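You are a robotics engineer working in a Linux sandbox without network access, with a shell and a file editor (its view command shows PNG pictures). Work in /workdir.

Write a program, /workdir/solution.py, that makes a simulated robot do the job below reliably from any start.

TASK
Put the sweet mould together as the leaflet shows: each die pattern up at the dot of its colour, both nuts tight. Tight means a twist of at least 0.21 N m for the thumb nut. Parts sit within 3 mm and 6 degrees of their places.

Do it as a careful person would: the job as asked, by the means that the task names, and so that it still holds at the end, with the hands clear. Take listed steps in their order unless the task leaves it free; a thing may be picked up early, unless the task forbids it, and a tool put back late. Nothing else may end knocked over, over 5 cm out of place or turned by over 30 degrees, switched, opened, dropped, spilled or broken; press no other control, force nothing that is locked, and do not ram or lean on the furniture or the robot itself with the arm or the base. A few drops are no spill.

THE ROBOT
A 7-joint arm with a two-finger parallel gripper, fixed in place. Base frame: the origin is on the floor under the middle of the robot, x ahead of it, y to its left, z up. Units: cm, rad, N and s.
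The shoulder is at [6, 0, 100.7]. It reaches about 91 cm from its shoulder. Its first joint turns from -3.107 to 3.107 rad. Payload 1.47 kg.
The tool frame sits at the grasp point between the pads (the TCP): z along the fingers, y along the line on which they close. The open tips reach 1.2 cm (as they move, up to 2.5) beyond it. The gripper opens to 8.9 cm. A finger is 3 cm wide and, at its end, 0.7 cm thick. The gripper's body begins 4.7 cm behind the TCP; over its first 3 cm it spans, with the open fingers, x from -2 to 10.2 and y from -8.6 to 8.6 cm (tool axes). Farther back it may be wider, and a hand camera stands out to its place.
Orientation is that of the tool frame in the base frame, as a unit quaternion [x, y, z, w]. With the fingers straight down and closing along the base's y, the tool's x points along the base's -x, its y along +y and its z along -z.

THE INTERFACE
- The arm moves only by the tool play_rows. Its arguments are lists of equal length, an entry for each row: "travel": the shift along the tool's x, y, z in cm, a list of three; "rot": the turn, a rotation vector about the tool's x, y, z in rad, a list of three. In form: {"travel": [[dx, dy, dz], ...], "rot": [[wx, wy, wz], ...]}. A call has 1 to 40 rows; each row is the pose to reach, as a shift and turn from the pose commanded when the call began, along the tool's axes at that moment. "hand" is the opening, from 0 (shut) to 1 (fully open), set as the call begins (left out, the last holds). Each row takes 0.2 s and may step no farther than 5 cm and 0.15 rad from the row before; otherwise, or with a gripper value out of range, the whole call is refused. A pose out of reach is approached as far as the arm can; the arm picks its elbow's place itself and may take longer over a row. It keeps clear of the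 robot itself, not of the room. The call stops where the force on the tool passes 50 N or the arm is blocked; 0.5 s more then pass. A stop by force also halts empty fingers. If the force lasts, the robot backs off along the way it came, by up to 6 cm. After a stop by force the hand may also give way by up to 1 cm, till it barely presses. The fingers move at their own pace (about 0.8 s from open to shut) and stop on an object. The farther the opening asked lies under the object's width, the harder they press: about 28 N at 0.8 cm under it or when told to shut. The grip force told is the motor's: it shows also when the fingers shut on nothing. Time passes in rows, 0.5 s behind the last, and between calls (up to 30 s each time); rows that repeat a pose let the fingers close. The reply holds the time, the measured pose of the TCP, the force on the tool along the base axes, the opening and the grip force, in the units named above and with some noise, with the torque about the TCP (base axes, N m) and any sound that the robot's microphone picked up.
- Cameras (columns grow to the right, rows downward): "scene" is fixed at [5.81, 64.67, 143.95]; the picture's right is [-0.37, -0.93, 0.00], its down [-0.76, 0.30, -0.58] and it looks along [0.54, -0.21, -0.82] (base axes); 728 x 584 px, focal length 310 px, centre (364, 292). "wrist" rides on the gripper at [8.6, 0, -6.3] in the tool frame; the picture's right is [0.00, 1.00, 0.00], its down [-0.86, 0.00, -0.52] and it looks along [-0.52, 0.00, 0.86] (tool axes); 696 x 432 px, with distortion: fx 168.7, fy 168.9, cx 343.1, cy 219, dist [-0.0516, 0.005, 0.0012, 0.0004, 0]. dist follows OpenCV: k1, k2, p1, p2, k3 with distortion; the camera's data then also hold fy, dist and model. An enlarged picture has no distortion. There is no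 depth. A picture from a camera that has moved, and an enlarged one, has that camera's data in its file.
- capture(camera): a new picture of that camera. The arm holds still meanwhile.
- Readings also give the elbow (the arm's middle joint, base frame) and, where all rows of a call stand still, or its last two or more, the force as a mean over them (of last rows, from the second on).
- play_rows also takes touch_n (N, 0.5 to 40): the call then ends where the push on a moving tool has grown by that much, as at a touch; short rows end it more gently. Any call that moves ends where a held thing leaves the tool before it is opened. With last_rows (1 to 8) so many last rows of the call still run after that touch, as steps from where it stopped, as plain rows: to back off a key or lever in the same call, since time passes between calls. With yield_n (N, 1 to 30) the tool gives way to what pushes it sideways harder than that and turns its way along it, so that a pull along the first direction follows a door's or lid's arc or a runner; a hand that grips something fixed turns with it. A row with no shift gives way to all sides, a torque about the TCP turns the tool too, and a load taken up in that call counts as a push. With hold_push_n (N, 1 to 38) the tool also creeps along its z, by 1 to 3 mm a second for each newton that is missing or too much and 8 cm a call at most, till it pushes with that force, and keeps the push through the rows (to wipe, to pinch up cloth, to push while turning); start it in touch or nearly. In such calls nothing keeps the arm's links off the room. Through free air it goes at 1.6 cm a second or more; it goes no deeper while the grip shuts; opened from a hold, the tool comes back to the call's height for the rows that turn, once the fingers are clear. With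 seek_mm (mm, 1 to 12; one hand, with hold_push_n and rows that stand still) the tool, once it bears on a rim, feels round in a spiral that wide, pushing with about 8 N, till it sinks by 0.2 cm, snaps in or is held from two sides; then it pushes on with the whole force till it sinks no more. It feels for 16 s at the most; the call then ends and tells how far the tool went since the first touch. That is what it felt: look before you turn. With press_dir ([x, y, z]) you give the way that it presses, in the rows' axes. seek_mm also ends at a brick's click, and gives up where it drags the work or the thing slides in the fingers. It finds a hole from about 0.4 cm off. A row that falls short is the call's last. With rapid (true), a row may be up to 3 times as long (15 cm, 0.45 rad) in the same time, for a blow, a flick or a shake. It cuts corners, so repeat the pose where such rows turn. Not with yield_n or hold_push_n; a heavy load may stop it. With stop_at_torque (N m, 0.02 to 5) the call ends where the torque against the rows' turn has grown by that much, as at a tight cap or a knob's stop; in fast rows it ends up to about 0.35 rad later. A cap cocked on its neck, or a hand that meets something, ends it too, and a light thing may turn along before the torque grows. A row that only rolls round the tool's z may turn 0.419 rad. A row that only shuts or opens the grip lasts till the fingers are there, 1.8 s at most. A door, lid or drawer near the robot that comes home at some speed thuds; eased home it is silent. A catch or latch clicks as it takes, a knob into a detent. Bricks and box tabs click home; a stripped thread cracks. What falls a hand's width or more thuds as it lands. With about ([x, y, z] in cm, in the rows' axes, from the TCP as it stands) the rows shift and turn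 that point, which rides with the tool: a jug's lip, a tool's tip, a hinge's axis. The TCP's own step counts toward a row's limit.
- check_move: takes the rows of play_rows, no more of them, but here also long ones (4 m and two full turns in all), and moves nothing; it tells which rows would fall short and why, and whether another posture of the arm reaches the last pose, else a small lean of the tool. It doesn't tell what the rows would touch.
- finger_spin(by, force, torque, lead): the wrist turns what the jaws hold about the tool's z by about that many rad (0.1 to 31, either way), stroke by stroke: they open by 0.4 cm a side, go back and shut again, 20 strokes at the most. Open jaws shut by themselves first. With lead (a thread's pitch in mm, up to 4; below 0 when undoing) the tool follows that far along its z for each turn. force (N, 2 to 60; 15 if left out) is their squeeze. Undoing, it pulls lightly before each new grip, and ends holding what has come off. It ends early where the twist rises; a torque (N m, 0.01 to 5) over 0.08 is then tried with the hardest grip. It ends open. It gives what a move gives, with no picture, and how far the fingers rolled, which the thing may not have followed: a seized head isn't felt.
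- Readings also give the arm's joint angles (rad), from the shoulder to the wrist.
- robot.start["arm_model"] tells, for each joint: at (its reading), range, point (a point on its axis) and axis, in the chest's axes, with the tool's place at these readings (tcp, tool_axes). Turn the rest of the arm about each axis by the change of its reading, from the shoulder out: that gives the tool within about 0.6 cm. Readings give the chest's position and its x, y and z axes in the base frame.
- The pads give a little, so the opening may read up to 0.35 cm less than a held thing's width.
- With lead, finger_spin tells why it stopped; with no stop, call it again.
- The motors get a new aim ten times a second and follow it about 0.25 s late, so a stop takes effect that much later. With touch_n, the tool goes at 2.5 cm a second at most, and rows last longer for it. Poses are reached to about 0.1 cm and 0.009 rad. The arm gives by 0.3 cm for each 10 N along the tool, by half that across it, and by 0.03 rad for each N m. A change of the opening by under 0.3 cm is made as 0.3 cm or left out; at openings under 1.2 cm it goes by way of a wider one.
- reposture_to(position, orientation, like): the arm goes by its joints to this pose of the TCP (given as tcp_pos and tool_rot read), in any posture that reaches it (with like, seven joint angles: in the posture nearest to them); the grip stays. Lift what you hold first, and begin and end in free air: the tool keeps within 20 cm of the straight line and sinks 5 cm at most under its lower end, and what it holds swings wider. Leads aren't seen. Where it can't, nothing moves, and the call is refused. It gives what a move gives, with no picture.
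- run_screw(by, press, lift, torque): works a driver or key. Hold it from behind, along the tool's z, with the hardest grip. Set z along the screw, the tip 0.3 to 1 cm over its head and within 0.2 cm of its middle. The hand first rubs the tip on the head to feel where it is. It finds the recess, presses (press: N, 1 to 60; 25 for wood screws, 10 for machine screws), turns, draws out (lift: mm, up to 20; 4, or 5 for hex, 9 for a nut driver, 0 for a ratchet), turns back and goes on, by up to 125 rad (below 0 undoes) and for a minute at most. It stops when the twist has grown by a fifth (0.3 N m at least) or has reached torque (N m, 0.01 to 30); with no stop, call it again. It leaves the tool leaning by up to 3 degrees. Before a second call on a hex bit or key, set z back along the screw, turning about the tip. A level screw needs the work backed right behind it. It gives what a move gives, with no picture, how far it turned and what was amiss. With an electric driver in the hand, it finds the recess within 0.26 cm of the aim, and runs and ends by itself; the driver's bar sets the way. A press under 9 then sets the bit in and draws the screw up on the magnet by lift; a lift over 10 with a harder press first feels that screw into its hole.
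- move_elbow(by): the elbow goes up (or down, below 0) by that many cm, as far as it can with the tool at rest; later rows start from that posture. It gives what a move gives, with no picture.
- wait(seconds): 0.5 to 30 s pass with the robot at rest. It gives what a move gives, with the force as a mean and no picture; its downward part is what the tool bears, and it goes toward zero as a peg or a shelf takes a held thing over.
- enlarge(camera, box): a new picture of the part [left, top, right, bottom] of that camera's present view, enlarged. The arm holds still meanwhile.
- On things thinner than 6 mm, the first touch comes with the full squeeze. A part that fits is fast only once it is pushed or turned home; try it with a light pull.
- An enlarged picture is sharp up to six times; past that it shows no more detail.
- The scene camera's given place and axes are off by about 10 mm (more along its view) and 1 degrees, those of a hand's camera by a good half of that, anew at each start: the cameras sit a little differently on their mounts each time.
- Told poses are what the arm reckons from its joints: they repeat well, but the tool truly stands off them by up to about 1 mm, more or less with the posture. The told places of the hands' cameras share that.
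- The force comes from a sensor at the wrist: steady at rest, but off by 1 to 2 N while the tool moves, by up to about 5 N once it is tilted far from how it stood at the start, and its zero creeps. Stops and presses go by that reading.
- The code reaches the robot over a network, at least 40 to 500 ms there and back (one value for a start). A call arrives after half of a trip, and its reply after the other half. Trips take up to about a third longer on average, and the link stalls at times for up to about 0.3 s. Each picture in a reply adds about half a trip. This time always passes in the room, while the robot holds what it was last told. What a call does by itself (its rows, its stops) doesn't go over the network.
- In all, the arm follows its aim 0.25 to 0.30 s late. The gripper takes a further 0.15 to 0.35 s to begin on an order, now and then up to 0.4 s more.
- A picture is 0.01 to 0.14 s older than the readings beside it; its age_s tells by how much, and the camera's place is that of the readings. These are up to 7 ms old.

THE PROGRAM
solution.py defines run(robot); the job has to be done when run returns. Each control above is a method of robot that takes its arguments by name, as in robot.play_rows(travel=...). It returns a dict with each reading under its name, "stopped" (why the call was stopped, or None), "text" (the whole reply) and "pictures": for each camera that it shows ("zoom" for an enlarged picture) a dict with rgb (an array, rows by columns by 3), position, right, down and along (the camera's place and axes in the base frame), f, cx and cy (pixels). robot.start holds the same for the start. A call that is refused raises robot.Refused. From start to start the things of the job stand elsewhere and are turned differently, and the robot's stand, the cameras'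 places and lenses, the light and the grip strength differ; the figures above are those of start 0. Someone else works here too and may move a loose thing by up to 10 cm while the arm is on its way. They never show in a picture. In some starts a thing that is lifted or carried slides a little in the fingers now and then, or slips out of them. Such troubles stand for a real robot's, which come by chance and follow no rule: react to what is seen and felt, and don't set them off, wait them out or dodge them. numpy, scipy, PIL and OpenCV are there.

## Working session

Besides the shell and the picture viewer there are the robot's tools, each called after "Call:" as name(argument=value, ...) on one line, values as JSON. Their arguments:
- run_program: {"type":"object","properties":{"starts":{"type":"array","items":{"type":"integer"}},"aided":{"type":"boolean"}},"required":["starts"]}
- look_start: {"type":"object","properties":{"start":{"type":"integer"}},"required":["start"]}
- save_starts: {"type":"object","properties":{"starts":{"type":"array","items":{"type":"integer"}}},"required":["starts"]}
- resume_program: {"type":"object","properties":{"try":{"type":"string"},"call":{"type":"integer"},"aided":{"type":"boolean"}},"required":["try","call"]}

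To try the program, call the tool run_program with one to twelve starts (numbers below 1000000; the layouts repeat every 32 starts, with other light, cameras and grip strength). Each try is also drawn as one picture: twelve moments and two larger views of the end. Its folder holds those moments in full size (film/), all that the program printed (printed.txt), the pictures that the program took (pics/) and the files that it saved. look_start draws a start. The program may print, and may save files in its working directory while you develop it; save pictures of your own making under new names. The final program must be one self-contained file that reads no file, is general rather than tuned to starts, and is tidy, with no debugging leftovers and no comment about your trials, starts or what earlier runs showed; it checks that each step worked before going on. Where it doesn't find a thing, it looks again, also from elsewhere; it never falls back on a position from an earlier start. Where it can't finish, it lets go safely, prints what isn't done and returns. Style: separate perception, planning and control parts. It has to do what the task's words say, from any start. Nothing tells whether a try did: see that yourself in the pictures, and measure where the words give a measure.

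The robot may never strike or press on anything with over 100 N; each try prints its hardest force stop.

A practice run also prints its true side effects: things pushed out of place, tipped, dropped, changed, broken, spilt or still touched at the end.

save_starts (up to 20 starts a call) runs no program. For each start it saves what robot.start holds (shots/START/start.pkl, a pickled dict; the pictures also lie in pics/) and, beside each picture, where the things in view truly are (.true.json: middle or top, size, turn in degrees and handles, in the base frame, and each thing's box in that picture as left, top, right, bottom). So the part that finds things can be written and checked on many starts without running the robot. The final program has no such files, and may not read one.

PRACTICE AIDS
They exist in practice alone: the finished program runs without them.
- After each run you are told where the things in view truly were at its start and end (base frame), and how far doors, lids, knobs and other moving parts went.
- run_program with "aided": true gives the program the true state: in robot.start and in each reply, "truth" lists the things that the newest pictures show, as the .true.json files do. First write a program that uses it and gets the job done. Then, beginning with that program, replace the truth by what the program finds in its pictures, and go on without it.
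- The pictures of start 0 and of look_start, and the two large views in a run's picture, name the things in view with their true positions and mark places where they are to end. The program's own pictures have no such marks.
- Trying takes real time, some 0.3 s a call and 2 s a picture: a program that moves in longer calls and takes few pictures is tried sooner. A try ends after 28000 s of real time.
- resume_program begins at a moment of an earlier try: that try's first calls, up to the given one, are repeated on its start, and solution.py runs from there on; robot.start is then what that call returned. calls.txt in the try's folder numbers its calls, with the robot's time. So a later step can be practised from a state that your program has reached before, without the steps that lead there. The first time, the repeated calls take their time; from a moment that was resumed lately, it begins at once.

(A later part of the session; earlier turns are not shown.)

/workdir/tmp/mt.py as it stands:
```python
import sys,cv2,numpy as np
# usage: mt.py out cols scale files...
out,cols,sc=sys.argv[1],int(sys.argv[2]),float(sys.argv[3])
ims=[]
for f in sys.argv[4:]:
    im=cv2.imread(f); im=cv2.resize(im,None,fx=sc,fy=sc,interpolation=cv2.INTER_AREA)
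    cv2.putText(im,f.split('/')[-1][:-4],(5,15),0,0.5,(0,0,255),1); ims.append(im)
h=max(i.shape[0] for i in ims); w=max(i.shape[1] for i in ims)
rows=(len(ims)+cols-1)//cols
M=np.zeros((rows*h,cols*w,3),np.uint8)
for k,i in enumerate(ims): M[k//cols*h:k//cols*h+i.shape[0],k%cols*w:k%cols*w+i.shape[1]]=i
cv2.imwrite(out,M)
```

```bash
cd /workdir; d=$(ls -d runs/* | tail -1); echo $d; ls $d; grep mv $d/log.txt | cut -c1-200; grep -v mv $d/log.txt | cut -c1-100 | head -8; ls $d/pics | grep png | tr '\n' ' '
```

```text
runs/004_start1
calls.txt
film
film.png
log.txt
pics
printed.txt
shots.pkl
solution.py
mv [35, 36, 100] -45 (array([0.06, 0.03, 0.03]), array([ 0.003,  0.001, -0.003])) 1.9 [0.888, -0.044, 0.003, 1.995, 0.003, 1.189, -1.464] [4.538, -1.571]
mv [35, 36, 100] -45 (array([0.04, 0.03, 0.05]), array([ 0.004, -0.002, -0.001])) 3.4 [0.888, -0.045, 0.003, 1.997, 0.002, 1.189, -1.466] [4.538, -1.571]
mv [35, 36, 100] -45 (array([0.04, 0.03, 0.05]), array([ 0.004, -0.002, -0.001])) 4.4 [0.888, -0.045, 0.003, 1.997, 0.002, 1.189, -1.466] [4.538, -1.571]
mv [35, 36, 100] -45 (array([0.04, 0.03, 0.05]), array([ 0.004, -0.002, -0.001])) 5.4 [0.888, -0.045, 0.003, 1.997, 0.002, 1.189, -1.466] [4.538, -1.571]
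mv [35, 36, 100] -45 (array([0.04, 0.03, 0.05]), array([ 0.004, -0.002, -0.001])) 7.0 [0.888, -0.045, 0.003, 1.997, 0.002, 1.189, -1.466] [4.538, -1.571]
mv [35, 36, 100] -45 (array([0.04, 0.03, 0.05]), array([ 0.004, -0.002, -0.001])) 8.6 [0.888, -0.045, 0.003, 1.997, 0.002, 1.189, -1.466] [4.538, -1.571]
mv [35, 36, 100] -45 (array([0.04, 0.03, 0.05]), array([ 0.004, -0.002, -0.001])) 10.1 [0.888, -0.045, 0.003, 1.997, 0.002, 1.189, -1.466] [4.538, -1.571]
mv [35, 36.05, 100] -45 (array([ 0.04, -0.02,  0.05]), array([ 0.004, -0.002, -0.001])) 11.1 [0.888, -0.045, 0.003, 1.997, 0.002, 1.189, -1.466] [4.538, -1.571]
mv [35, 36.1, 100] -45 (array([-0.07,  0.  ,  0.05]), array([ 0.004, -0.002, -0.001])) 12.1 [0.888, -0.045, 0.005, 1.997, 0.002, 1.189, -1.464] [4.538, -1.571]
mv [35, 36.15, 100] -45 (array([0.01, 0.03, 0.05]), array([ 0.002, -0.001, -0.001])) 13.0 [0.888, -0.042, 0.005, 1.993, 0.002, 1.189, -1.463] [4.363, -1.571]
mv [35, 36.2, 100] -45 (array([ 0.01, -0.03,  0.05]), array([ 0.004, -0.002, -0.001])) 14.0 [0.888, -0.042, 0.005, 1.993, 0.002, 1.189, -1.463] [4.363, -1.571]
mv [35, 36.4, 100] -45 (array([ 0.01,  0.06, -0.05]), array([ 0.002, -0.001, -0.001])) 15.3 [0.89, -0.033, 0.007, 1.986, 0.002, 1.187, -1.459] [4.363, -1.571]
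mv [35, 36.6, 100] -45 (array([ 0.01,  0.02, -0.04]), array([ 0.002, -0.001, -0.001])) 16.7 [0.892, -0.03, 0.009, 1.981, 0.003, 1.187, -1.457] [4.363, -1.571]
mv [35, 36.8, 100] -45 (array([ 0.04,  0.06, -0.04]), array([ 0.004, -0.002, -0.001])) 18.1 [0.892, -0.023, 0.01, 1.974, 0.002, 1.189, -1.454] [4.363, -1.571]
mv [35, 37.0, 100] -45 (array([ 0.01,  0.  , -0.03]), array([ 0.004, -0.002, -0.001])) 19.5 [0.894, -0.019, 0.012, 1.97, 0.002, 1.189, -1.452] [4.363, -1.571]
mv [35, 38, 100] -45 (array([-0.04,  0.  , -0.02]), array([ 0.002, -0.001, -0.001])) 20.9 [0.899, 0.005, 0.019, 1.941, 0.002, 1.192, -1.438] [4.363, -1.571]
mv [35, 39, 100] -45 (array([-0.03,  0.06, -0.04]), array([ 0.002, -0.001, -0.001])) 22.3 [0.904, 0.033, 0.028, 1.908, 0.002, 1.197, -1.424] [4.363, -1.571]
mv [35, 40, 100] -45 (array([-0.01,  0.05, -0.04]), array([ 0.002, -0.001, -0.001])) 23.6 [0.909, 0.061, 0.035, 1.874, 0.0, 1.203, -1.412] [4.363, -1.571]
mv [35, 41, 100] -45 (array([-0.03,  0.06, -0.02]), array([ 0.002, -0.001, -0.001])) 25.0 [0.915, 0.087, 0.042, 1.841, -0.002, 1.21, -1.398] [4.363, -1.571]
mv [33, 34, 95] -135 (array([-0.03,  0.06,  0.02]), array([ 0.001, -0.002,  0.002])) 28.1 [0.852, -0.098, 0.049, 2.201, 0.003, 1.038, 0.112] [2.967, -3.142]
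mv [36, 36, 95] -225 (array([0.03, 0.06, 0.01]), array([ 0.   ,  0.   , -0.003])) 32.0 [0.784, 0.016, 0.094, 2.072, -0.002, 1.054, 1.667] [1.396, -4.712]
mv [38, 40, 92] -135 (array([ 0.03, -0.01, -0.02]), array([ 0.001,  0.001, -0.002])) 35.8 [0.775, 0.0, 0.129, 2.313, -0.084, 0.485, 0.187] [2.793, -3.142]
mv [28, 28, 92] -90 (array([-0.03,  0.03,  0.01]), array([ 0.001, -0.003, -0.002])) 38.9 [0.939, -0.152, 0.052, 2.321, -0.148, 1.196, -0.508] [3.665, -2.618]
mv [28, 30, 92] -10 (array([ 0.01,  0.02, -0.05]), array([-0.   , -0.004,  0.002])) 42.5 [1.063, -0.272, -0.119, 2.464, -0.042, 0.946, -1.997] [5.236, -1.92]
mv [38, 20, 86] -10 (array([-0.1 ,  0.11, -0.03]), array([-0.   , -0.004,  0.   ])) 46.4 [0.904, -0.15, -0.342, 2.534, -0.077, 0.747, -2.346] [5.411, -0.698]
mv [41.5, 24, 84] -100 (array([ 0.02,  0.06, -0.03]), array([ 0.001, -0.002,  0.   ])) 51.1 [0.848, 0.066, -0.253, 2.368, 0.026, 0.709, -0.82] [3.84, -2.269]
mv [41.5, 19.5, 86] -190 (array([-0.02,  0.04,  0.  ]), array([ 0.002, -0.006,  0.002])) 54.9 [0.77, -0.056, -0.265, 2.44, -0.024, 0.752, 0.695] [2.269, -3.665]
mv [50, 14, 88] -100 (array([0.05, 0.02, 0.03]), array([ 0.003, -0.   , -0.002])) 58.7 [0.752, 0.094, -0.45, 2.206, 0.058, 0.85, -1.131] [4.189, -1.92]
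mv [41.5, 19.5, 95] -100 (array([-0.08,  0.06, -0.03]), array([ 0.001, -0.004, -0.004])) 60.6 [0.836, -0.209, -0.314, 2.306, -0.077, 1.033, -0.827] [4.014, -2.269]
mv [18, 52, 95] -100 (array([-0.03,  0.09,  0.02]), array([-0.002, -0.004, -0.004])) 63.6 [1.26, 0.229, 0.094, 1.805, -0.026, 1.108, -0.028] [3.142, -3.142]
mv [18, 52, 88] -100 (array([0.  , 0.09, 0.04]), array([ 0.001, -0.002, -0.004])) 64.8 [1.25, 0.305, 0.103, 1.911, -0.04, 0.925, -0.019] [3.142, -3.142]
mv [15, 50, 95] -10 (array([ 0.01,  0.08, -0.09]), array([0.004, 0.002, 0.   ])) 68.5 [1.089, 0.15, 0.321, 1.922, -0.051, 1.075, -1.538] [4.538, -1.571]
mv [15, 50, 86] -10 (array([0.02, 0.08, 0.05]), array([ 0.004,  0.002, -0.002])) 69.9 [1.143, 0.264, 0.262, 2.044, -0.087, 0.841, -1.511] [4.712, -1.571]
mv [19, 52, 95] -160 (array([-0.01,  0.08,  0.02]), array([0.002, 0.   , 0.001])) 75.1 [1.295, 0.236, 0.035, 1.796, -0.007, 1.11, 0.983] [2.094, -4.189]
mv [19, 52, 86] -160 (array([ 0.03,  0.07, -0.02]), array([0.002, 0.   , 0.003])) 76.6 [1.349, 0.34, -0.026, 1.923, 0.012, 0.876, 0.967] [2.269, -4.712]
mv [25, 45, 100] -60 (array([-0.01,  0.08, -0.02]), array([ 0.004, -0.   , -0.002])) 80.5 [1.082, 0.042, 0.091, 1.897, -0.002, 1.199, -0.918] [3.84, -2.094]
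mv [46, 46, 100] 30 (array([-0.02,  0.06, -0.01]), array([-0.002, -0.   ,  0.   ])) 83.7 [0.826, 0.18, 0.075, 1.873, -0.265, 0.698, -2.601] [5.76, -0.524]
base1 2.19 times; it has an f, cx and cy of its own (434, 696, 3) 370.0
plate1 2.50 times; it has an f, cx and cy of its own (434, 696, 3) 421.8
base2 1.76 times; it has an f, cx and cy of its own (434, 696, 3) 297.2
plate2 2.59 times; it has an f, cx and cy of its own (434, 696, 3) 437.6
base3 2.03 times; it has an f, cx and cy of its own (434, 696, 3) 343.1
plate3 2.30 times; it has an f, cx and cy of its own (434, 696, 3) 388.8
base4 2.01 times; it has an f, cx and cy of its own (434, 696, 3) 339.6
plate4 2.75 times; it has an f, cx and cy of its own (434, 696, 3) 463.8
000_scene.png 000_wrist.png 002_zoom.png 003_zoom.png 028_zoom.png 029_zoom.png 031_zoom.png 032_zoom.png 035_zoom.png 036_zoom.png 038_zoom.png 039_zoom.png 042_zoom.png 043_zoom.png 044_zoom.png 045_zoom.png 046_zoom.png 048_zoom.png 049_zoom.png 052_zoom.png 053_zoom.png 055_zoom.png 056_zoom.png 059_zoom.png 064_zoom.png 065_zoom.png 069_zoom.png 070_zoom.png 074_zoom.png 075_zoom.png 079_zoom.png 080_zoom.png 081_zoom.png 082_zoom.png 083_zoom.png 
```

```bash
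cd /workdir; d=runs/004_start1/pics; python3 tmp/mt.py tmp/a.png 3 0.75 $d/0{28,36,38,43,44,45,48,49,52,55,64,69}_zoom.png; python3 tmp/mt.py tmp/b.png 2 1 $d/08{0,1,2,3}_zoom.png
```

```text
(no output)
```

View /workdir/tmp/a.png

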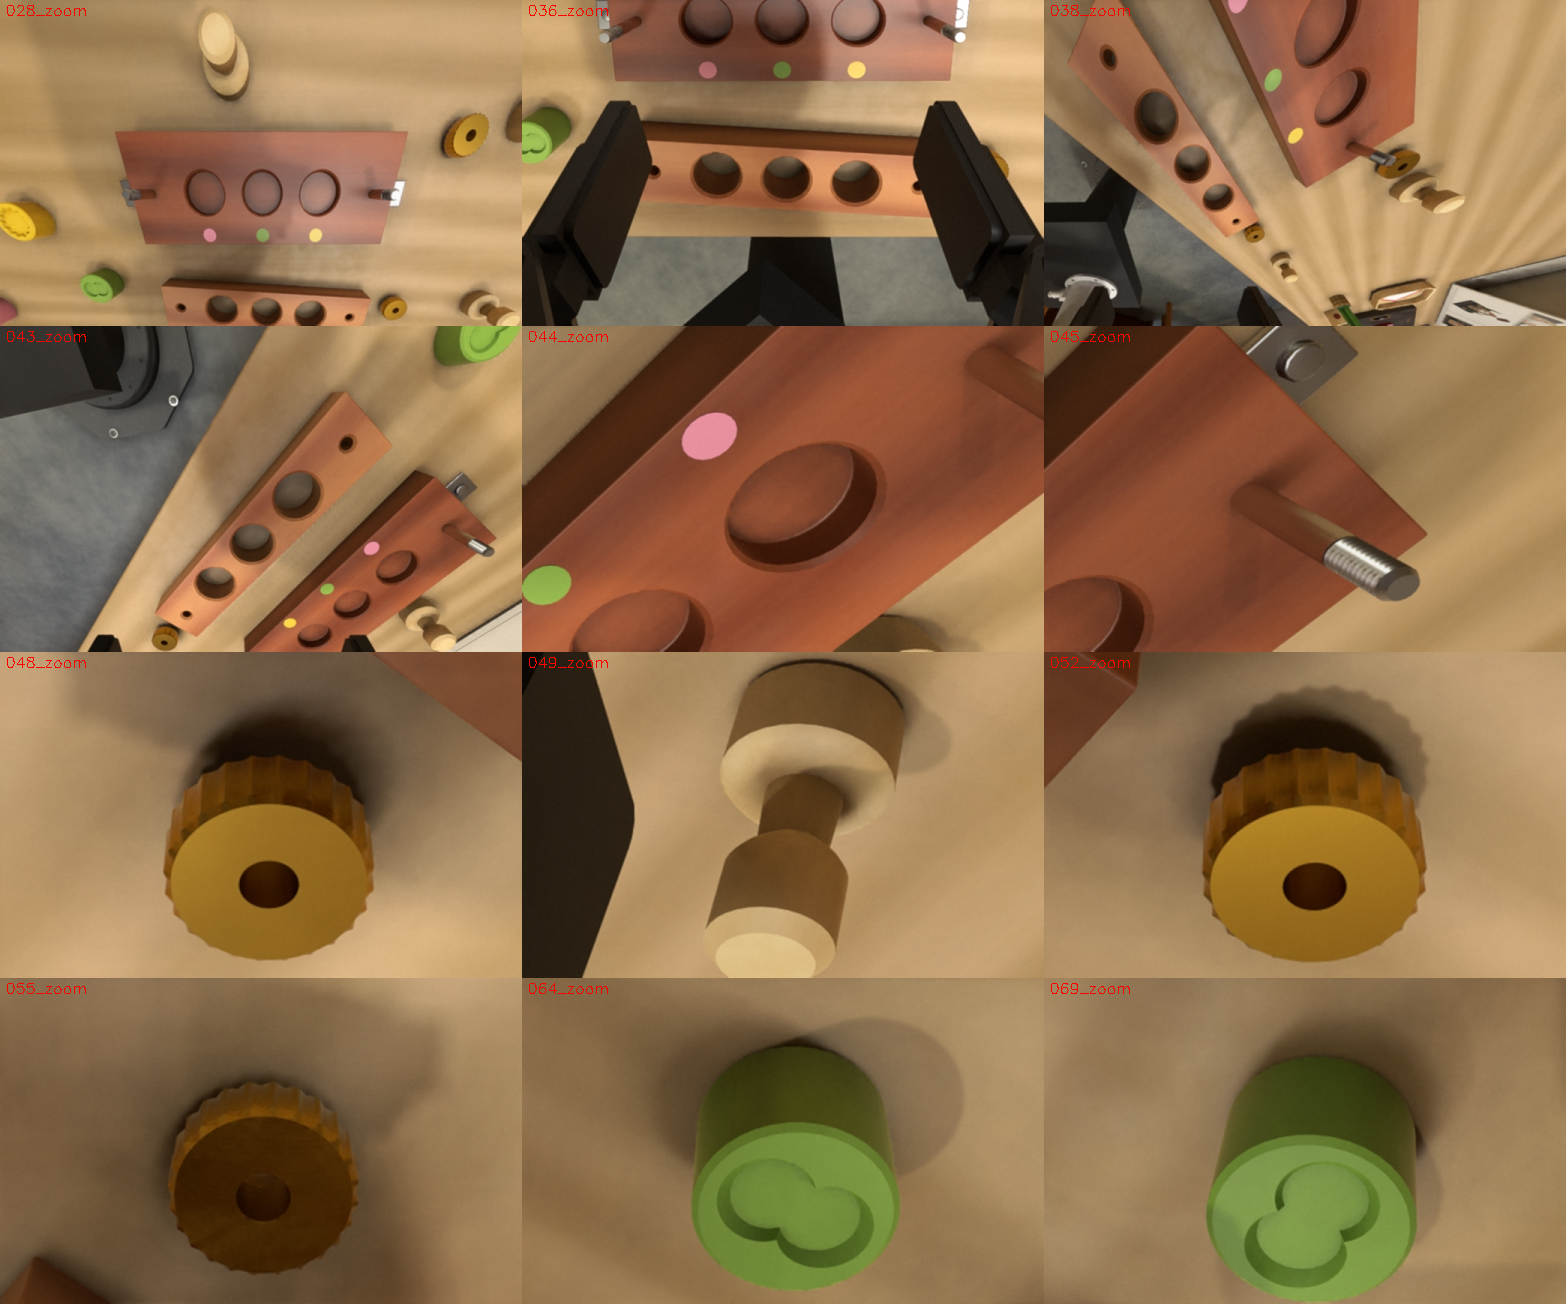

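View /workdir/tmp/b.png

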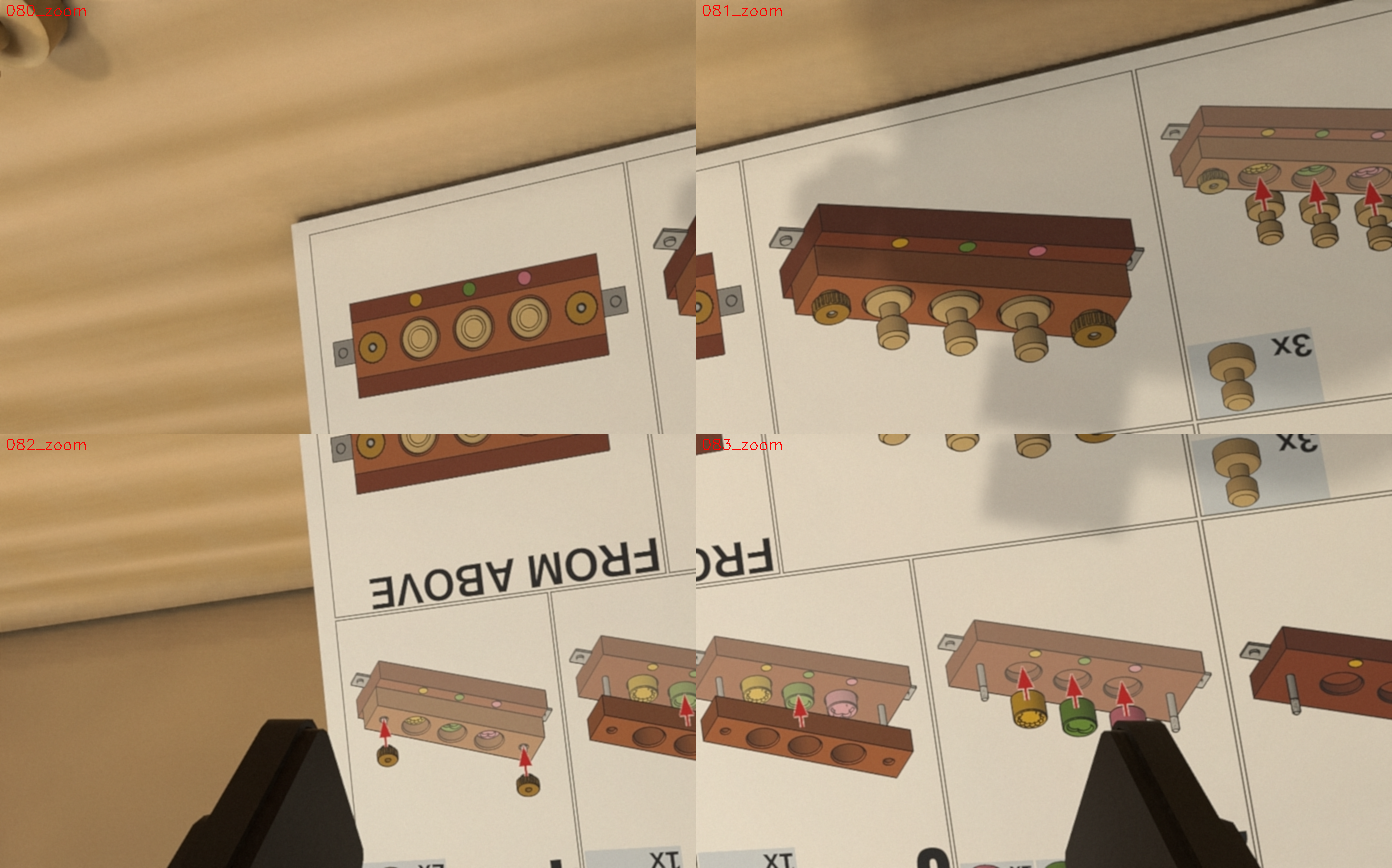

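```bash
cd /workdir; cat > tmp/mount.py <<'E'
import pickle, numpy as np
np.set_printoptions(precision=4,suppress=True,linewidth=170)
for s in range(0,16,2):
    d=pickle.load(open(f'shots/{s}/start.pkl','rb'))
    w=d['pictures']['wrist']; T=np.array(d['arm_model']['tool_axes']).T
    print(s,T.T@(w['position']-np.array(d['tcp_pos'])),T.T@w['right'],T.T@w['along'],w['f'],w['cx'],w['cy'],w['dist'][:2])
E
python3 tmp/mount.py
cat > tmp/ortho.py <<'E'
import pickle, numpy as np, cv2,sys
S=pickle.load(open('runs/004_start1/shots.pkl','rb'))
def proj(z,P):
    q=(P-z['position'])@np.array([z['right'],z['down'],z['along']]).T
    return q[...,:2]/q[...,2:]*z['f']+[z['cx'],z['cy']]
def ortho(z,c,yaw,zz,L=16,W=8,res=.04):
    u,v=np.meshgrid(np.arange(-L,L,res),np.arange(W,-W,-res))
    P=np.stack([c[0]+u*np.cos(yaw)-v*np.sin(yaw),c[1]+u*np.sin(yaw)+v*np.cos(yaw),u*0+zz],-1)
    uv=proj(z,P).astype(np.float32)-.5
    im=cv2.remap(z['rgb'][:,:,::-1].copy(),uv[...,0],uv[...,1],cv2.INTER_LINEAR)
    for k in range(-L,L): cv2.line(im,(int((k+L)/res),0),(int((k+L)/res),8 if k%5 else 20),(255,0,0),1)
    for k in range(-W,W): cv2.line(im,(0,int((k+W)/res)),(8 if k%5 else 20,int((k+W)/res)),(255,0,0),1)
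    return im
ims=[ortho(z,[39.3,40.5],np.radians(-45),76.5) for z in S if z['tag'] in('base1','base2','base3','base4')]
cv2.imwrite('tmp/a.png',np.vstack([np.hstack(ims[:2]),np.hstack(ims[2:])]))
E
python3 tmp/ortho.py
```

```text
0 [ 8.5038 -0.0549 -6.3249] [ 0.0009  1.     -0.0004] [-0.5158  0.0008  0.8567] 168.7 343.1 219.0 [-0.0516  0.005 ]
2 [ 8.6651 -0.063  -6.303 ] [-0.0006  1.      0.0005] [-0.5176 -0.0008  0.8557] 168.7 343.1 219.0 [-0.0516  0.005 ]
4 [ 8.5287 -0.0026 -6.2817] [0.0003 1.     0.0004] [-0.5166 -0.0002  0.8562] 168.7 343.1 219.0 [-0.0516  0.005 ]
6 [ 8.5461 -0.1015 -6.2988] [0.0006 1.     0.0015] [-0.5177 -0.001   0.8555] 168.7 343.1 219.0 [-0.0516  0.005 ]
8 [ 8.5383  0.0606 -6.3189] [0.0009 1.     0.0001] [-0.5165  0.0004  0.8562] 168.7 343.1 219.0 [-0.0516  0.005 ]
10 [ 8.7     0.0531 -6.3309] [-0.0004  1.      0.0013] [-0.5178 -0.0013  0.8557] 168.7 343.1 219.0 [-0.0516  0.005 ]
12 [ 8.7118  0.0464 -6.3053] [ 0.0009  1.     -0.001 ] [-0.5171  0.0013  0.8559] 168.7 343.1 219.0 [-0.0516  0.005 ]
14 [ 8.5832  0.089  -6.3157] [ 0.0002  1.     -0.0001] [-0.5181  0.0002  0.8553] 168.7 343.1 219.0 [-0.0516  0.005 ]
```

View /workdir/tmp/a.png

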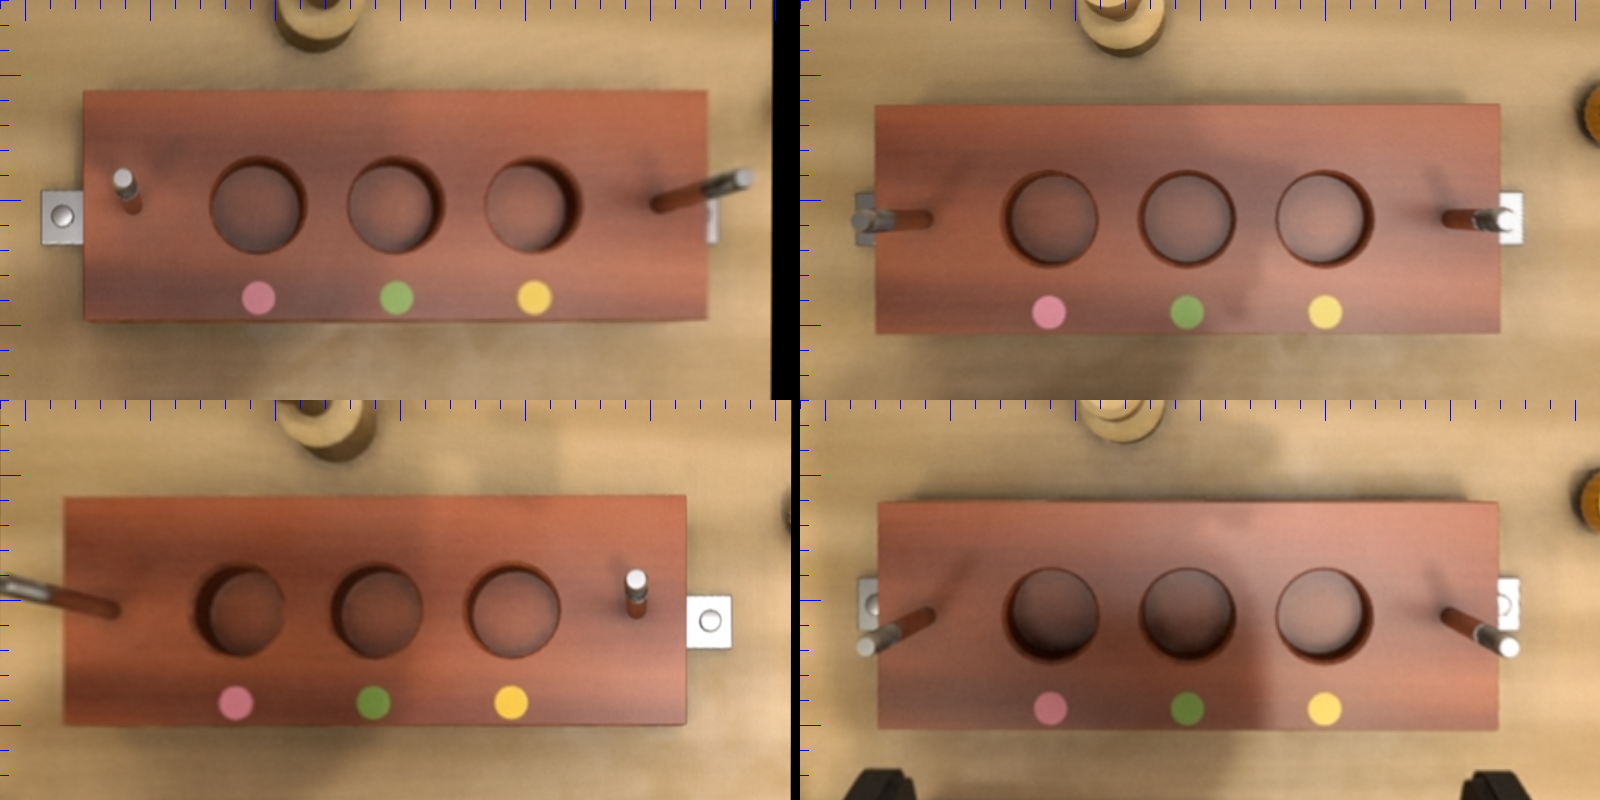

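```bash
cd /workdir; cat > tmp/fit0.py <<'E'
import pickle, numpy as np, cv2,sys
from scipy.spatial.transform import Rotation as Rot
from scipy.optimize import least_squares
np.set_printoptions(precision=3,suppress=True,linewidth=170)
class V:
    def __init__(s,z):
        s.z=z; s.R=np.array([z['right'],z['down'],z['along']]).T; u,_,vt=np.linalg.svd(s.R); s.R=u@vt; s.p=np.array(z['position'])
        s.im=cv2.GaussianBlur(z['rgb'].astype(np.float32),(0,0),0.7)
    def pose(s,d): return s.R@Rot.from_rotvec(d[3:6]).as_matrix(), s.p+s.R@d[:3]
    def proj(s,P,d):
        R,p=s.pose(d); q=(P-p)@R
        return q[...,:2]/q[...,2:]*s.z['f']*(1+d[8])+[s.z['cx']-.5+d[6],s.z['cy']-.5+d[7]]
def ring(x,y,z,r,n=40):
    a=np.arange(n)*2*np.pi/n; c,s=np.cos(a),np.sin(a)
    return np.stack([x+r*c,y+r*s,z+0*a,-s,c,0*a],1)
def line(a,b,n=20):
    a,b=np.array(a,float),np.array(b,float); t=(np.arange(n)+.5)/n
    return np.hstack([a+t[:,None]*(b-a),np.tile((b-a)/np.linalg.norm(b-a),(n,1))])
def sil(x,y,z0,z1,r,c,n=8):
    d=c[:2]-[x,y]; a=np.arctan2(d[1],d[0]); b=np.arccos(min(1,r/np.linalg.norm(d)))
    return np.vstack([line([x+r*np.cos(t),y+r*np.sin(t),z0],[x+r*np.cos(t),y+r*np.sin(t),z1],n) for t in(a+b,a-b)])
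def seen_in_hole(E,c,x,y,r,z):
    t=(z-E[:,2])/(c[2]-E[:,2]); q=E[:,:2]+t[:,None]*(c[:2]-E[:,:2]); return np.hypot(q[:,0]-x,q[:,1]-y)<r-.03
def search(v,uv,n,w):
    t=np.stack([-n[:,1],n[:,0]],1); o=np.arange(-w-1,w+1.01,.5)
    pr=0
    for k in(-2,-1,0,1,2):
        g=(uv[:,None]+o[None,:,None]*n[:,None]+k*t[:,None]).astype(np.float32)
        pr=pr+cv2.remap(v.im,g[...,0],g[...,1],cv2.INTER_CUBIC,borderMode=cv2.BORDER_REPLICATE)/5
    m=np.linalg.norm(pr[:,2:]-pr[:,:-2],axis=2); o=o[1:-1]
    pk=(m[:,1:-1]>=m[:,2:])&(m[:,1:-1]>m[:,:-2])
    sc=pk*m[:,1:-1]*np.exp(-.5*(o[1:-1]/(w*.7))**2); i=sc.argmax(1)+1; k=np.arange(len(uv))
    a,b,c=m[k,i-1],m[k,i],m[k,i+1]; off=o[i]+.25*(a-c)/np.minimum(a-2*b+c,-1e-6)
    H,W=v.im.shape[:2]
    ok=(sc.max(1)>2)&(uv[:,0]>3)&(uv[:,0]<W-4)&(uv[:,1]>3)&(uv[:,1]<H-4)
    return off,ok*np.minimum(b/10,1)
def fit(items,par,free,widths):
    """items: (view, model fn(par,campos)->(E,vis))"""
    def D(p): return np.array([p[k] for k in('dx','dy','dz','rx','ry','rz','ou','ov','fs')])
    for w in widths:
        obs=[]
        for v,fn in items:
            E,vis=fn(par,v.pose(D(par))[1]); uv=v.proj(E[:,:3],D(par)); t=v.proj(E[:,:3]+.01*E[:,3:],D(par))-uv; t/=np.linalg.norm(t,axis=1,keepdims=True); n=np.stack([-t[:,1],t[:,0]],1)
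            off,wt=search(v,uv,n,max(1.5,w*v.z['f']/np.linalg.norm(E[:,:3].mean(0)-v.p))); obs.append((uv+off[:,None]*n,n,wt*vis))
        def res(x,split=False):
            p=dict(par); p.update(zip(free,x)); out=[]
            for (v,fn),(tg,n,wt) in zip(items,obs):
                E,_=fn(p,v.pose(D(p))[1]); r=((v.proj(E[:,:3],D(p))-tg)*n).sum(1)*wt; out.append(r[wt>0])
            return out if split else np.concatenate(out)
        s=least_squares(res,[par[k] for k in free],loss='cauchy',f_scale=max(.4,w*8),x_scale='jac',max_nfev=15); par.update(zip(free,s.x))
    print('med',np.array([np.median(abs(r)) for r in res(s.x,True)]))
    print({k:round(float(par[k]),4) for k in free})
    ims=[]
    for v,fn in items:
        E,vis=fn(par,v.pose(D(par))[1]); im=v.z['rgb'][:,:,::-1].copy()
        for u in v.proj(E[vis>0,:3],D(par)): cv2.circle(im,(int(u[0]*16),int(u[1]*16)),14,(255,255,0),-1,cv2.LINE_AA,4)
        ims.append(cv2.resize(im,(696,434)))
    return ims
def place(fn,pre):
    def g(p,c):
        R=Rot.from_euler('z',p.get(pre+'a',0)).as_matrix(); o=np.array([p[pre+'x'],p[pre+'y'],p[pre+'z']])
        E,vis=fn(p,R.T@(c-o)); return np.hstack([E[:,:3]@R.T+o,E[:,3:]@R.T]),vis
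    return g
def cat(L): return np.vstack([l[0] for l in L]),np.concatenate([np.ones(len(l[0]))*l[1] for l in L])
def rect(a,b,z): return np.vstack([line([-a,-b,z],[a,-b,z],40),line([-a,b,z],[a,b,z],40),line([a,-b,z],[a,b,z],20),line([-a,-b,z],[-a,b,z],20)])
def base_simple(p,c):
    return cat([(rect(p['bL'],p['bW'],0),1)]+[(ring(k*p['pitch'],p['doty'],0,p['dotr'],30),1) for k in(-1,0,1)])
def base_full(p,c):
    L=[base_simple(p,c)]
    for k in(-1,0,1):
        x=k*p['pitch']; L.append((ring(x,0,0,p['pro']),1)); E=ring(x,0,-p['pch'],p['pri']); L.append((E,seen_in_hole(E,c,x,0,p['pro'],0)))
        E=ring(x,0,-p['pd'],p['pri']); L.append((E,seen_in_hole(E,c,x,0,p['pri'],-p['pch'])))
    for k in(-1,1):
        L.append((ring(k*p['sx'],0,p['sh'],p['srt'],16),1)); L.append((sil(k*p['sx'],0,.3,p['sh']-.2,p['sr'],c,14),1))
    return cat(L)
def plate(p,c):
    L=[(rect(p['pL'],p['pW'],0),1)]
    for x,r0,r1,n in [(k*p['pitch'],p['hro'],p['hri'],40) for k in(-1,0,1)]+[(k*p['sx'],p['qro'],p['qri'],20) for k in(-1,1)]:
        L.append((ring(x,0,0,r0,n),1)); E=ring(x,0,-(r0-r1),r1,n); L.append((E,seen_in_hole(E,c,x,0,r0,0)))
    return cat(L)
def show(ims,name,cols=2,sc=1):
    while len(ims)%cols: ims=ims+[ims[0]*0]
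    M=np.vstack([np.hstack(ims[i:i+cols]) for i in range(0,len(ims),cols)]); cv2.imwrite(name,cv2.resize(M,None,fx=sc,fy=sc,interpolation=cv2.INTER_AREA))
if __name__=='__main__':
    S=pickle.load(open('runs/004_start1/shots.pkl','rb'))
    for z in S[::3]: print(z['R'].T@(z['position']-z['tcp']),z['R'].T@z['along'])
    par=dict(dx=0,dy=0,dz=0,rx=0,ry=0,rz=0,ou=0,ov=0,fs=0,bx=39,by=40.6,bz=76.5,ba=np.radians(-45),bL=12.5,bW=4.6,pitch=5.5,doty=-3.75,dotr=.68,pro=2.0,pri=1.87,pch=.12,pd=1.0,sx=10.5,sh=4.5,srt=.3,sr=.4,
      px=29.9,py=31.6,pz=77,pa=np.radians(-49),pL=12.5,pW=2.7,hro=2.1,hri=1.9,qro=.65,qri=.47)
    vs=[V(z) for z in S if z['tag'].startswith('base')]
    it=[(v,place(base_simple,'b')) for v in vs]
    cam=['dx','dy','dz','rx','ry','rz']
    fit(it,par,['dx','dy','rx','ry','rz','bx','by','ba'],[.8,.5,.3])
    f1=cam+['bx','by','bz','ba','bL','bW','pitch','doty','dotr']
    fit(it,par,f1,[.3,.15,.1])
    it+=[(V(z),place(plate,'p')) for z in S if z['tag'].startswith('plate')]
    fit(it,par,f1+['px','py','pz','pa','pL','pW'],[.3,.15,.1])
    it=[(V(z),place(base_full,'b')) for z in S if z['tag'][:4] in('base','pock','stud')]+it[len(vs):]
    fit(it,par,['sh'],[.6,.3])
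    ims=fit(it,par,f1+['px','py','pz','pa','pL','pW','pro','pri','pch','pd','sx','sh','srt','sr','hro','hri','qro','qri','ou','ov'],[.15,.08,.05,.05])
    pickle.dump(par,open('tmp/par1.pkl','wb'))
    show([ims[i] for i in(1,6,7,14)],'tmp/a.png')
E
python3 tmp/fit0.py
```

```text
[ 8.608 -0.098 -6.308] [-0.517  0.002  0.856]
[ 8.525  0.011 -6.294] [-0.517  0.002  0.856]
[ 8.544 -0.002 -6.342] [-0.516 -0.     0.856]
[ 8.581  0.008 -6.277] [-0.52  -0.002  0.854]
[ 8.691 -0.073 -6.345] [-0.518 -0.001  0.856]
[ 8.673 -0.077 -6.335] [-0.517  0.     0.856]
[ 8.563 -0.024 -6.307] [-0.518 -0.001  0.855]
[ 8.548 -0.074 -6.276] [-0.518  0.001  0.855]
[ 8.715 -0.114 -6.3  ] [-0.518 -0.     0.856]
[ 8.495  0.036 -6.337] [-0.516 -0.     0.856]
med [0.633 0.649 0.821 1.411 0.893 0.721]
{'dx': -0.2009, 'dy': -0.1792, 'rx': 0.0085, 'ry': 0.0043, 'rz': -0.0023, 'bx': 38.6275, 'by': 40.705, 'ba': -0.7838}
med [0.225 0.183 0.215 0.136 0.189 0.245]
{'dx': 0.0043, 'dy': -0.3527, 'dz': -0.4304, 'rx': -0.0035, 'ry': -0.0039, 'rz': -0.0001, 'bx': 38.6396, 'by': 40.6942, 'bz': 76.8018, 'ba': -0.7865, 'bL': 12.4801, 'bW': 4.5882, 'pitch': 5.5037, 'doty': -3.678, 'dotr': 0.6504}
med [0.187 0.161 0.193 0.132 0.225 0.26  0.504 0.429 0.454 0.362 0.504 0.402]
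{'dx': 0.0268, 'dy': -0.3957, 'dz': -0.4259, 'rx': -0.0044, 'ry': -0.0047, 'rz': 0.0001, 'bx': 38.652, 'by': 40.7008, 'bz': 76.7661, 'ba': -0.7869, 'bL': 12.4921, 'bW': 4.5869, 'pitch': 5.505, 'doty': -3.6827, 'dotr': 0.6509, 'px': 29.8495, 'py': 31.4968, 'pz': 76.8954, 'pa': -0.8514, 'pL': 12.5113, 'pW': 2.6876}
med [0.543 0.596 0.533 0.48  0.472 0.504 1.266 1.007 0.976 0.514 0.44  0.471 0.389 0.531 0.44 ]
{'sh': 4.5879}
med [0.249 0.239 0.182 0.216 0.19  0.21  0.386 0.236 0.305 0.103 0.103 0.144 0.149 0.142 0.148]
{'dx': 0.0377, 'dy': -0.3618, 'dz': -0.4451, 'rx': -0.0038, 'ry': -0.0051, 'rz': 0.0001, 'bx': 38.651, 'by': 40.7006, 'bz': 76.8282, 'ba': -0.7864, 'bL': 12.4766, 'bW': 4.5863, 'pitch': 5.5026, 'doty': -3.685, 'dotr': 0.6509, 'px': 29.8587, 'py': 31.5028, 'pz': 76.9938, 'pa': -0.8515, 'pL': 12.4906, 'pW': 2.6828, 'pro': 1.9715, 'pri': 1.8111, 'pch': 0.1456, 'pd': 1.1647, 'sx': 10.5053, 'sh': 4.5809, 'srt': 0.2965, 'sr': 0.3949, 'hro': 2.0621, 'hri': 1.8567, 'qro': 0.6509, 'qri': 0.439, 'ou': -0.0827, 'ov': -0.2015}
```

View /workdir/tmp/a.png

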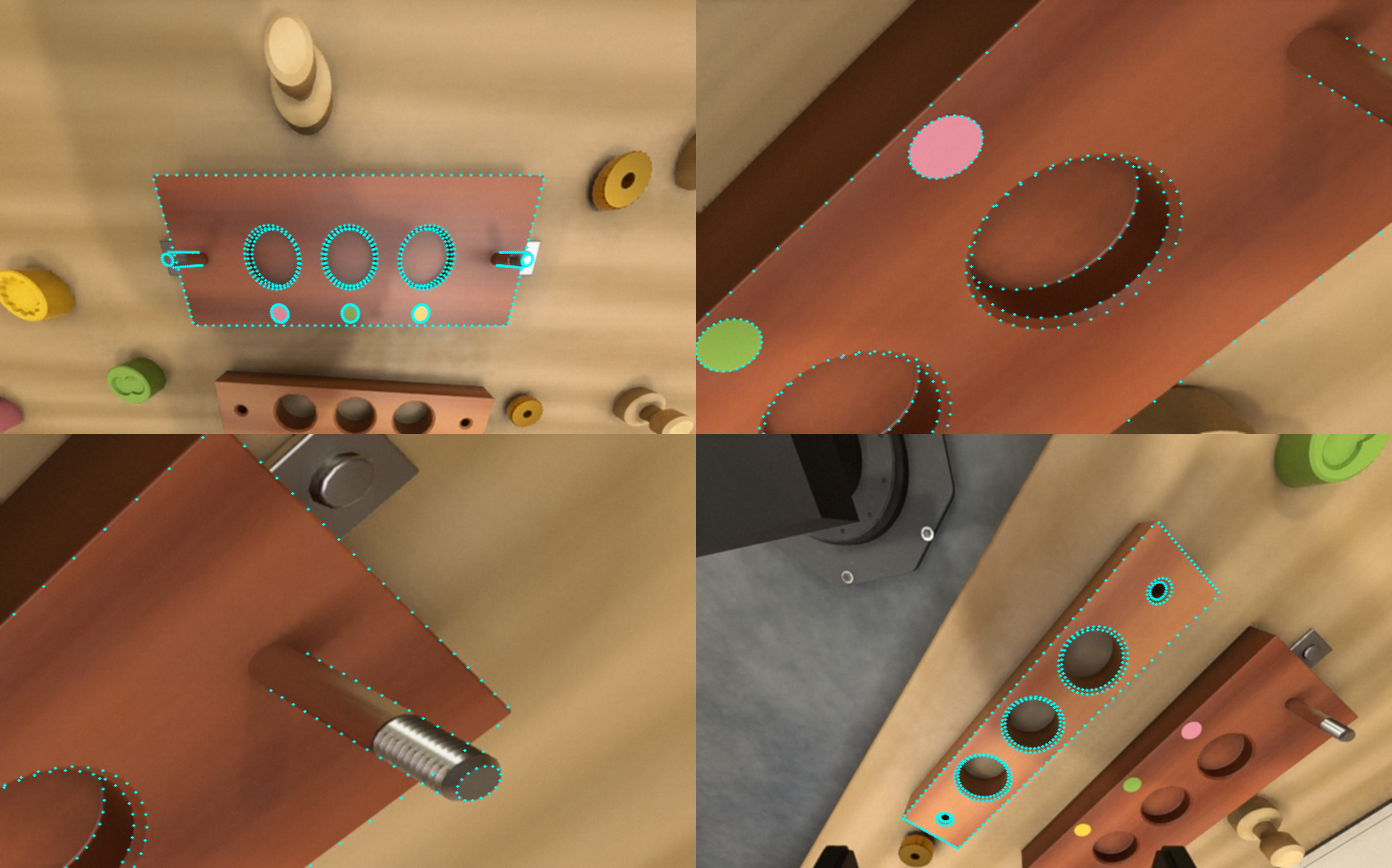

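```bash
cd /workdir; cat > tmp/t.py <<'E'
import pickle, numpy as np
from scipy.spatial.transform import Rotation as Rot
np.set_printoptions(precision=4,suppress=True,linewidth=170)
S=pickle.load(open('runs/004_start1/shots.pkl','rb'))
def down(psi,t=0): return Rot.from_euler('z',np.radians(psi)).as_matrix() @ np.diag([-1.,1,-1])@Rot.from_rotvec([0,np.radians(t),0]).as_matrix()
C=[([35,36,100],-45,0),([33,34,95],-135,0),([36,36,95],-225,0),([38,40,92],-135,20),([28,28,92],-90,-15),([28,30,92],-10,0),([38,20,86],-10,0),([41.5,24,84],-100,0),([41.5,19.5,86],-190,0),([50,14,88],-100,0),([18,52,88],-100,0),([15,50,86],-10,0),([19,52,86],-160,0),([46,46,100],30,-25)]
for z in S:
    p,psi,t=min(C,key=lambda c:np.linalg.norm(z['tcp']-c[0])); R=down(psi,t)
    print(z['tag'][:6].ljust(6),R.T@(z['position']-p),R.T@z['along'],R.T@z['right'],'|',z['R'].T@(z['position']-z['tcp']))
E
python3 tmp/t.py
cat > tmp/fit1.py <<'E'
import sys; sys.path.insert(0,'tmp')
from fit0 import *
S=pickle.load(open('runs/004_start1/shots.pkl','rb')); par=pickle.load(open('tmp/par1.pkl','rb'))
def lathe(prof,extra=lambda p:[]):
    def fn(p,c):
        pr=np.array(prof(p)); L=[]
        def vis(E):
            t=np.linspace(.03,6,200); d=c-E[:,:3]; d/=np.linalg.norm(d,axis=1,keepdims=True); q=E[:,None,:3]+t[None,:,None]*d[:,None]
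            return ~(np.hypot(q[...,0],q[...,1])<np.interp(q[...,2],pr[:,1]+1e-6*np.arange(len(pr)),pr[:,0],left=0,right=0)-.01).any(1)
        for r,z in pr: E=ring(0,0,z,r); L.append((E,vis(E)))
        for k in range(len(pr)-1):
            if pr[k,0]==pr[k+1,0]: E=sil(0,0,pr[k,1],pr[k+1,1],pr[k,0],c); L.append((E,vis(E)))
        return cat(L+extra(p))
    return fn
par.update(gx=17.8,gy=47.9,gz=74,yx=19.1,yy=56.8,yz=74,dr=1.8,dh=2.8,dc=.1)
die=lathe(lambda p:[(p['dr'],p['dc']),(p['dr'],p['dh']-p['dc']),(p['dr']-p['dc'],p['dh'])])
it=[(V(z),place(die,z['tag'][0])) for z in S if z['tag'] in('green','yellow')]
fit(it,par,['gx','gy','yx','yy'],[.2,.1]); a=fit(it,par,['gx','gy','yx','yy','dr','dh','dc'],[.06,.04,.04])
par.update(ux=49.8,uy=11.8,uz=74,u1=1.8,uz1=1.6,u2=.7,uz2=3.2,u3=1.2,uz3=3.6,uz4=5.2,u4=.9,uh=5.5,uz0=.1)
pu=lathe(lambda p:[(p['u1'],p['uz0']),(p['u1'],p['uz1']),(p['u2'],p['uz1']),(p['u2'],p['uz2']),(p['u3'],p['uz3']),(p['u3'],p['uz4']),(p['u4'],p['uh'])])
it=[(V(z),place(pu,'u')) for z in S if z['tag']=='pusher']
b=fit(it,par,['ux','uy','u1','uz1','u2','u3','uz3','uz4','u4','uh'],[.3,.2,.15,.1,.06,.04])
par.update(nx=41.5,ny=19.5,nz=74,nr=1.42,nh=1.8,nri=.42)
nut=lambda p,c:cat([(ring(0,0,p['nh'],p['nr']),1),(ring(0,0,p['nh'],p['nri'],24),1)])
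it=[(V(z),place(nut,'n')) for z in S if z['tag']=='nut']
c=fit(it,par,['nx','ny','nr','nh','nri'],[.2,.1,.06,.04])
show([a[0],a[3],b[1],b[2],b[3],c[1]],'tmp/a.png',3,.75)
E
python3 tmp/fit1.py
```

```text
base1  [ 8.5701 -0.0141 -6.36  ] [-0.5152  0.001   0.857 ] [-0.0023  1.     -0.0025] | [ 8.6076 -0.0977 -6.3076]
plate1 [ 8.5913 -0.0354 -6.36  ] [-0.5154  0.0018  0.8569] [-0.0011  1.     -0.0027] | [ 8.6287 -0.1189 -6.3076]
base2  [ 8.5206 -0.0778 -6.32  ] [-0.5157  0.0035  0.8568] [ 0.002   1.     -0.0029] | [ 8.511   0.0106 -6.2843]
plate2 [ 8.5348 -0.0778 -6.33  ] [-0.5158  0.0039  0.8567] [ 0.0027  1.     -0.003 ] | [ 8.5252  0.0106 -6.2943]
base3  [ 8.5984  0.0566 -6.3   ] [-0.5166 -0.0004  0.8562] [-0.0017  1.     -0.0005] | [ 8.62    0.0934 -6.29  ]
plate3 [ 8.5984  0.0566 -6.3   ] [-0.5165  0.0002  0.8562] [-0.0007  1.     -0.0006] | [ 8.62    0.0934 -6.29  ]
base4  [ 8.552   0.0495 -6.3159] [-0.5166 -0.0022  0.8563] [-0.0034  1.      0.0003] | [ 8.5436 -0.0018 -6.3422]
plate4 [ 8.5655  0.0424 -6.3323] [-0.5162 -0.0023  0.8564] [-0.0039  1.      0.0003] | [ 8.5571 -0.0089 -6.3586]
base5  [ 8.5926 -0.04   -6.2985] [-0.5188 -0.0009  0.8548] [-0.0056  1.     -0.0022] | [ 8.5712 -0.0219 -6.2742]
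plate5 [ 8.6023 -0.01   -6.3011] [-0.5188 -0.002   0.8548] [-0.0068  1.     -0.0017] | [ 8.581   0.0081 -6.2767]
base6  [ 8.7078 -0.0834 -6.25  ] [-0.5208  0.0008  0.8537] [ 0.0009  1.     -0.0006] | [ 8.6892 -0.0828 -6.3347]
plate6 [ 8.7078 -0.0834 -6.26  ] [-0.5208  0.0005  0.8537] [ 0.0002  1.0001 -0.0006] | [ 8.6892 -0.0828 -6.3447]
pocket [ 8.7096 -0.0735 -6.26  ] [-0.5209  0.0005  0.8536] [-0.0001  1.     -0.0006] | [ 8.6909 -0.073  -6.3447]
stud   [ 8.6997 -0.0718 -6.26  ] [-0.521   0.0004  0.8536] [-0.0002  1.     -0.0006] | [ 8.681  -0.0713 -6.3447]
stud   [ 8.6997 -0.0718 -6.26  ] [-0.5209  0.0003  0.8536] [-0.0002  1.     -0.0005] | [ 8.681  -0.0713 -6.3447]
nut    [ 8.8155  0.0093 -6.27  ] [-0.5208  0.0005  0.8536] [ 0.0003  1.     -0.0005] | [ 8.6728 -0.077  -6.3346]
pusher [ 8.8057  0.0111 -6.27  ] [-0.5209  0.0005  0.8536] [-0.0001  1.     -0.0006] | [ 8.663  -0.0753 -6.3346]
nut    [ 8.6082 -0.015  -6.29  ] [-0.5164  0.0006  0.8563] [-0.0009  1.     -0.0012] | [ 8.5553 -0.0129 -6.3069]
pusher [ 8.6163 -0.0266 -6.29  ] [-0.5166  0.0006  0.8562] [-0.0008  1.     -0.0011] | [ 8.5634 -0.0245 -6.3069]
nut    [ 8.5004  0.0649 -6.35  ] [-0.5126 -0.0012  0.8586] [-0.0003  1.0001  0.0013] | [ 8.5635  0.1043 -6.3007]
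pusher [ 8.4987  0.0551 -6.37  ] [-0.5125 -0.0007  0.8587] [0.0008 1.0001 0.0013] | [ 8.5619  0.0944 -6.3206]
pusher [ 8.5589 -0.0063 -6.33  ] [-0.5155 -0.0001  0.8569] [-0.0034  1.0001 -0.0019] | [ 8.5481 -0.0744 -6.2759]
green  [ 8.5497 -0.1164 -6.3   ] [-0.5163 -0.0003  0.8565] [-0.0037  0.9999 -0.002 ] | [ 8.4702 -0.1263 -6.2472]
yellow [ 8.5549 -0.0869 -6.33  ] [-0.5158 -0.0002  0.8568] [-0.0038  1.     -0.0021] | [ 8.4755 -0.0968 -6.2771]
green  [ 8.6951 -0.0405 -6.37  ] [-0.5157  0.0021  0.8568] [-0.0023  1.     -0.0037] | [ 8.7154 -0.1137 -6.3001]
yellow [ 8.6933 -0.0503 -6.36  ] [-0.5158  0.0024  0.8568] [-0.0023  1.     -0.0041] | [ 8.7137 -0.1235 -6.2901]
green  [ 8.5547 -0.0257 -6.31  ] [-0.5163 -0.0008  0.8565] [0.0007 1.     0.0014] | [ 8.5047  0.0395 -6.3271]
yellow [ 8.5453 -0.0291 -6.32  ] [-0.516  -0.0008  0.8566] [0.0009 0.9999 0.0015] | [ 8.4953  0.036  -6.3371]
leaf   [ 8.6687 -0.0226 -6.3042] [-0.5178 -0.0026  0.8554] [-0.0012  1.      0.0023] | [ 8.6803 -0.0867 -6.3128]
med [0.905 0.331 0.77  0.767 0.99  1.02 ]
{'gx': 17.7486, 'gy': 47.8548, 'yx': 19.0603, 'yy': 56.7705}
med [1.417 0.525 0.154 0.181 0.157 0.597]
{'gx': 17.7596, 'gy': 47.857, 'yx': 19.0682, 'yy': 56.7763, 'dr': 1.8005, 'dh': 2.7993, 'dc': 0.1209}
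med [0.194 0.641 0.27  0.799]
{'ux': 49.7348, 'uy': 11.7296, 'u1': 1.7942, 'uz1': 1.7334, 'u2': 0.7857, 'u3': 1.1966, 'uz3': 3.8003, 'uz4': 5.2304, 'u4': 0.8982, 'uh': 5.5359}
med [0.105 0.158 1.305]
{'nx': 41.515, 'ny': 19.4332, 'nr': 1.4252, 'nh': 1.8008, 'nri': 0.4342}
```

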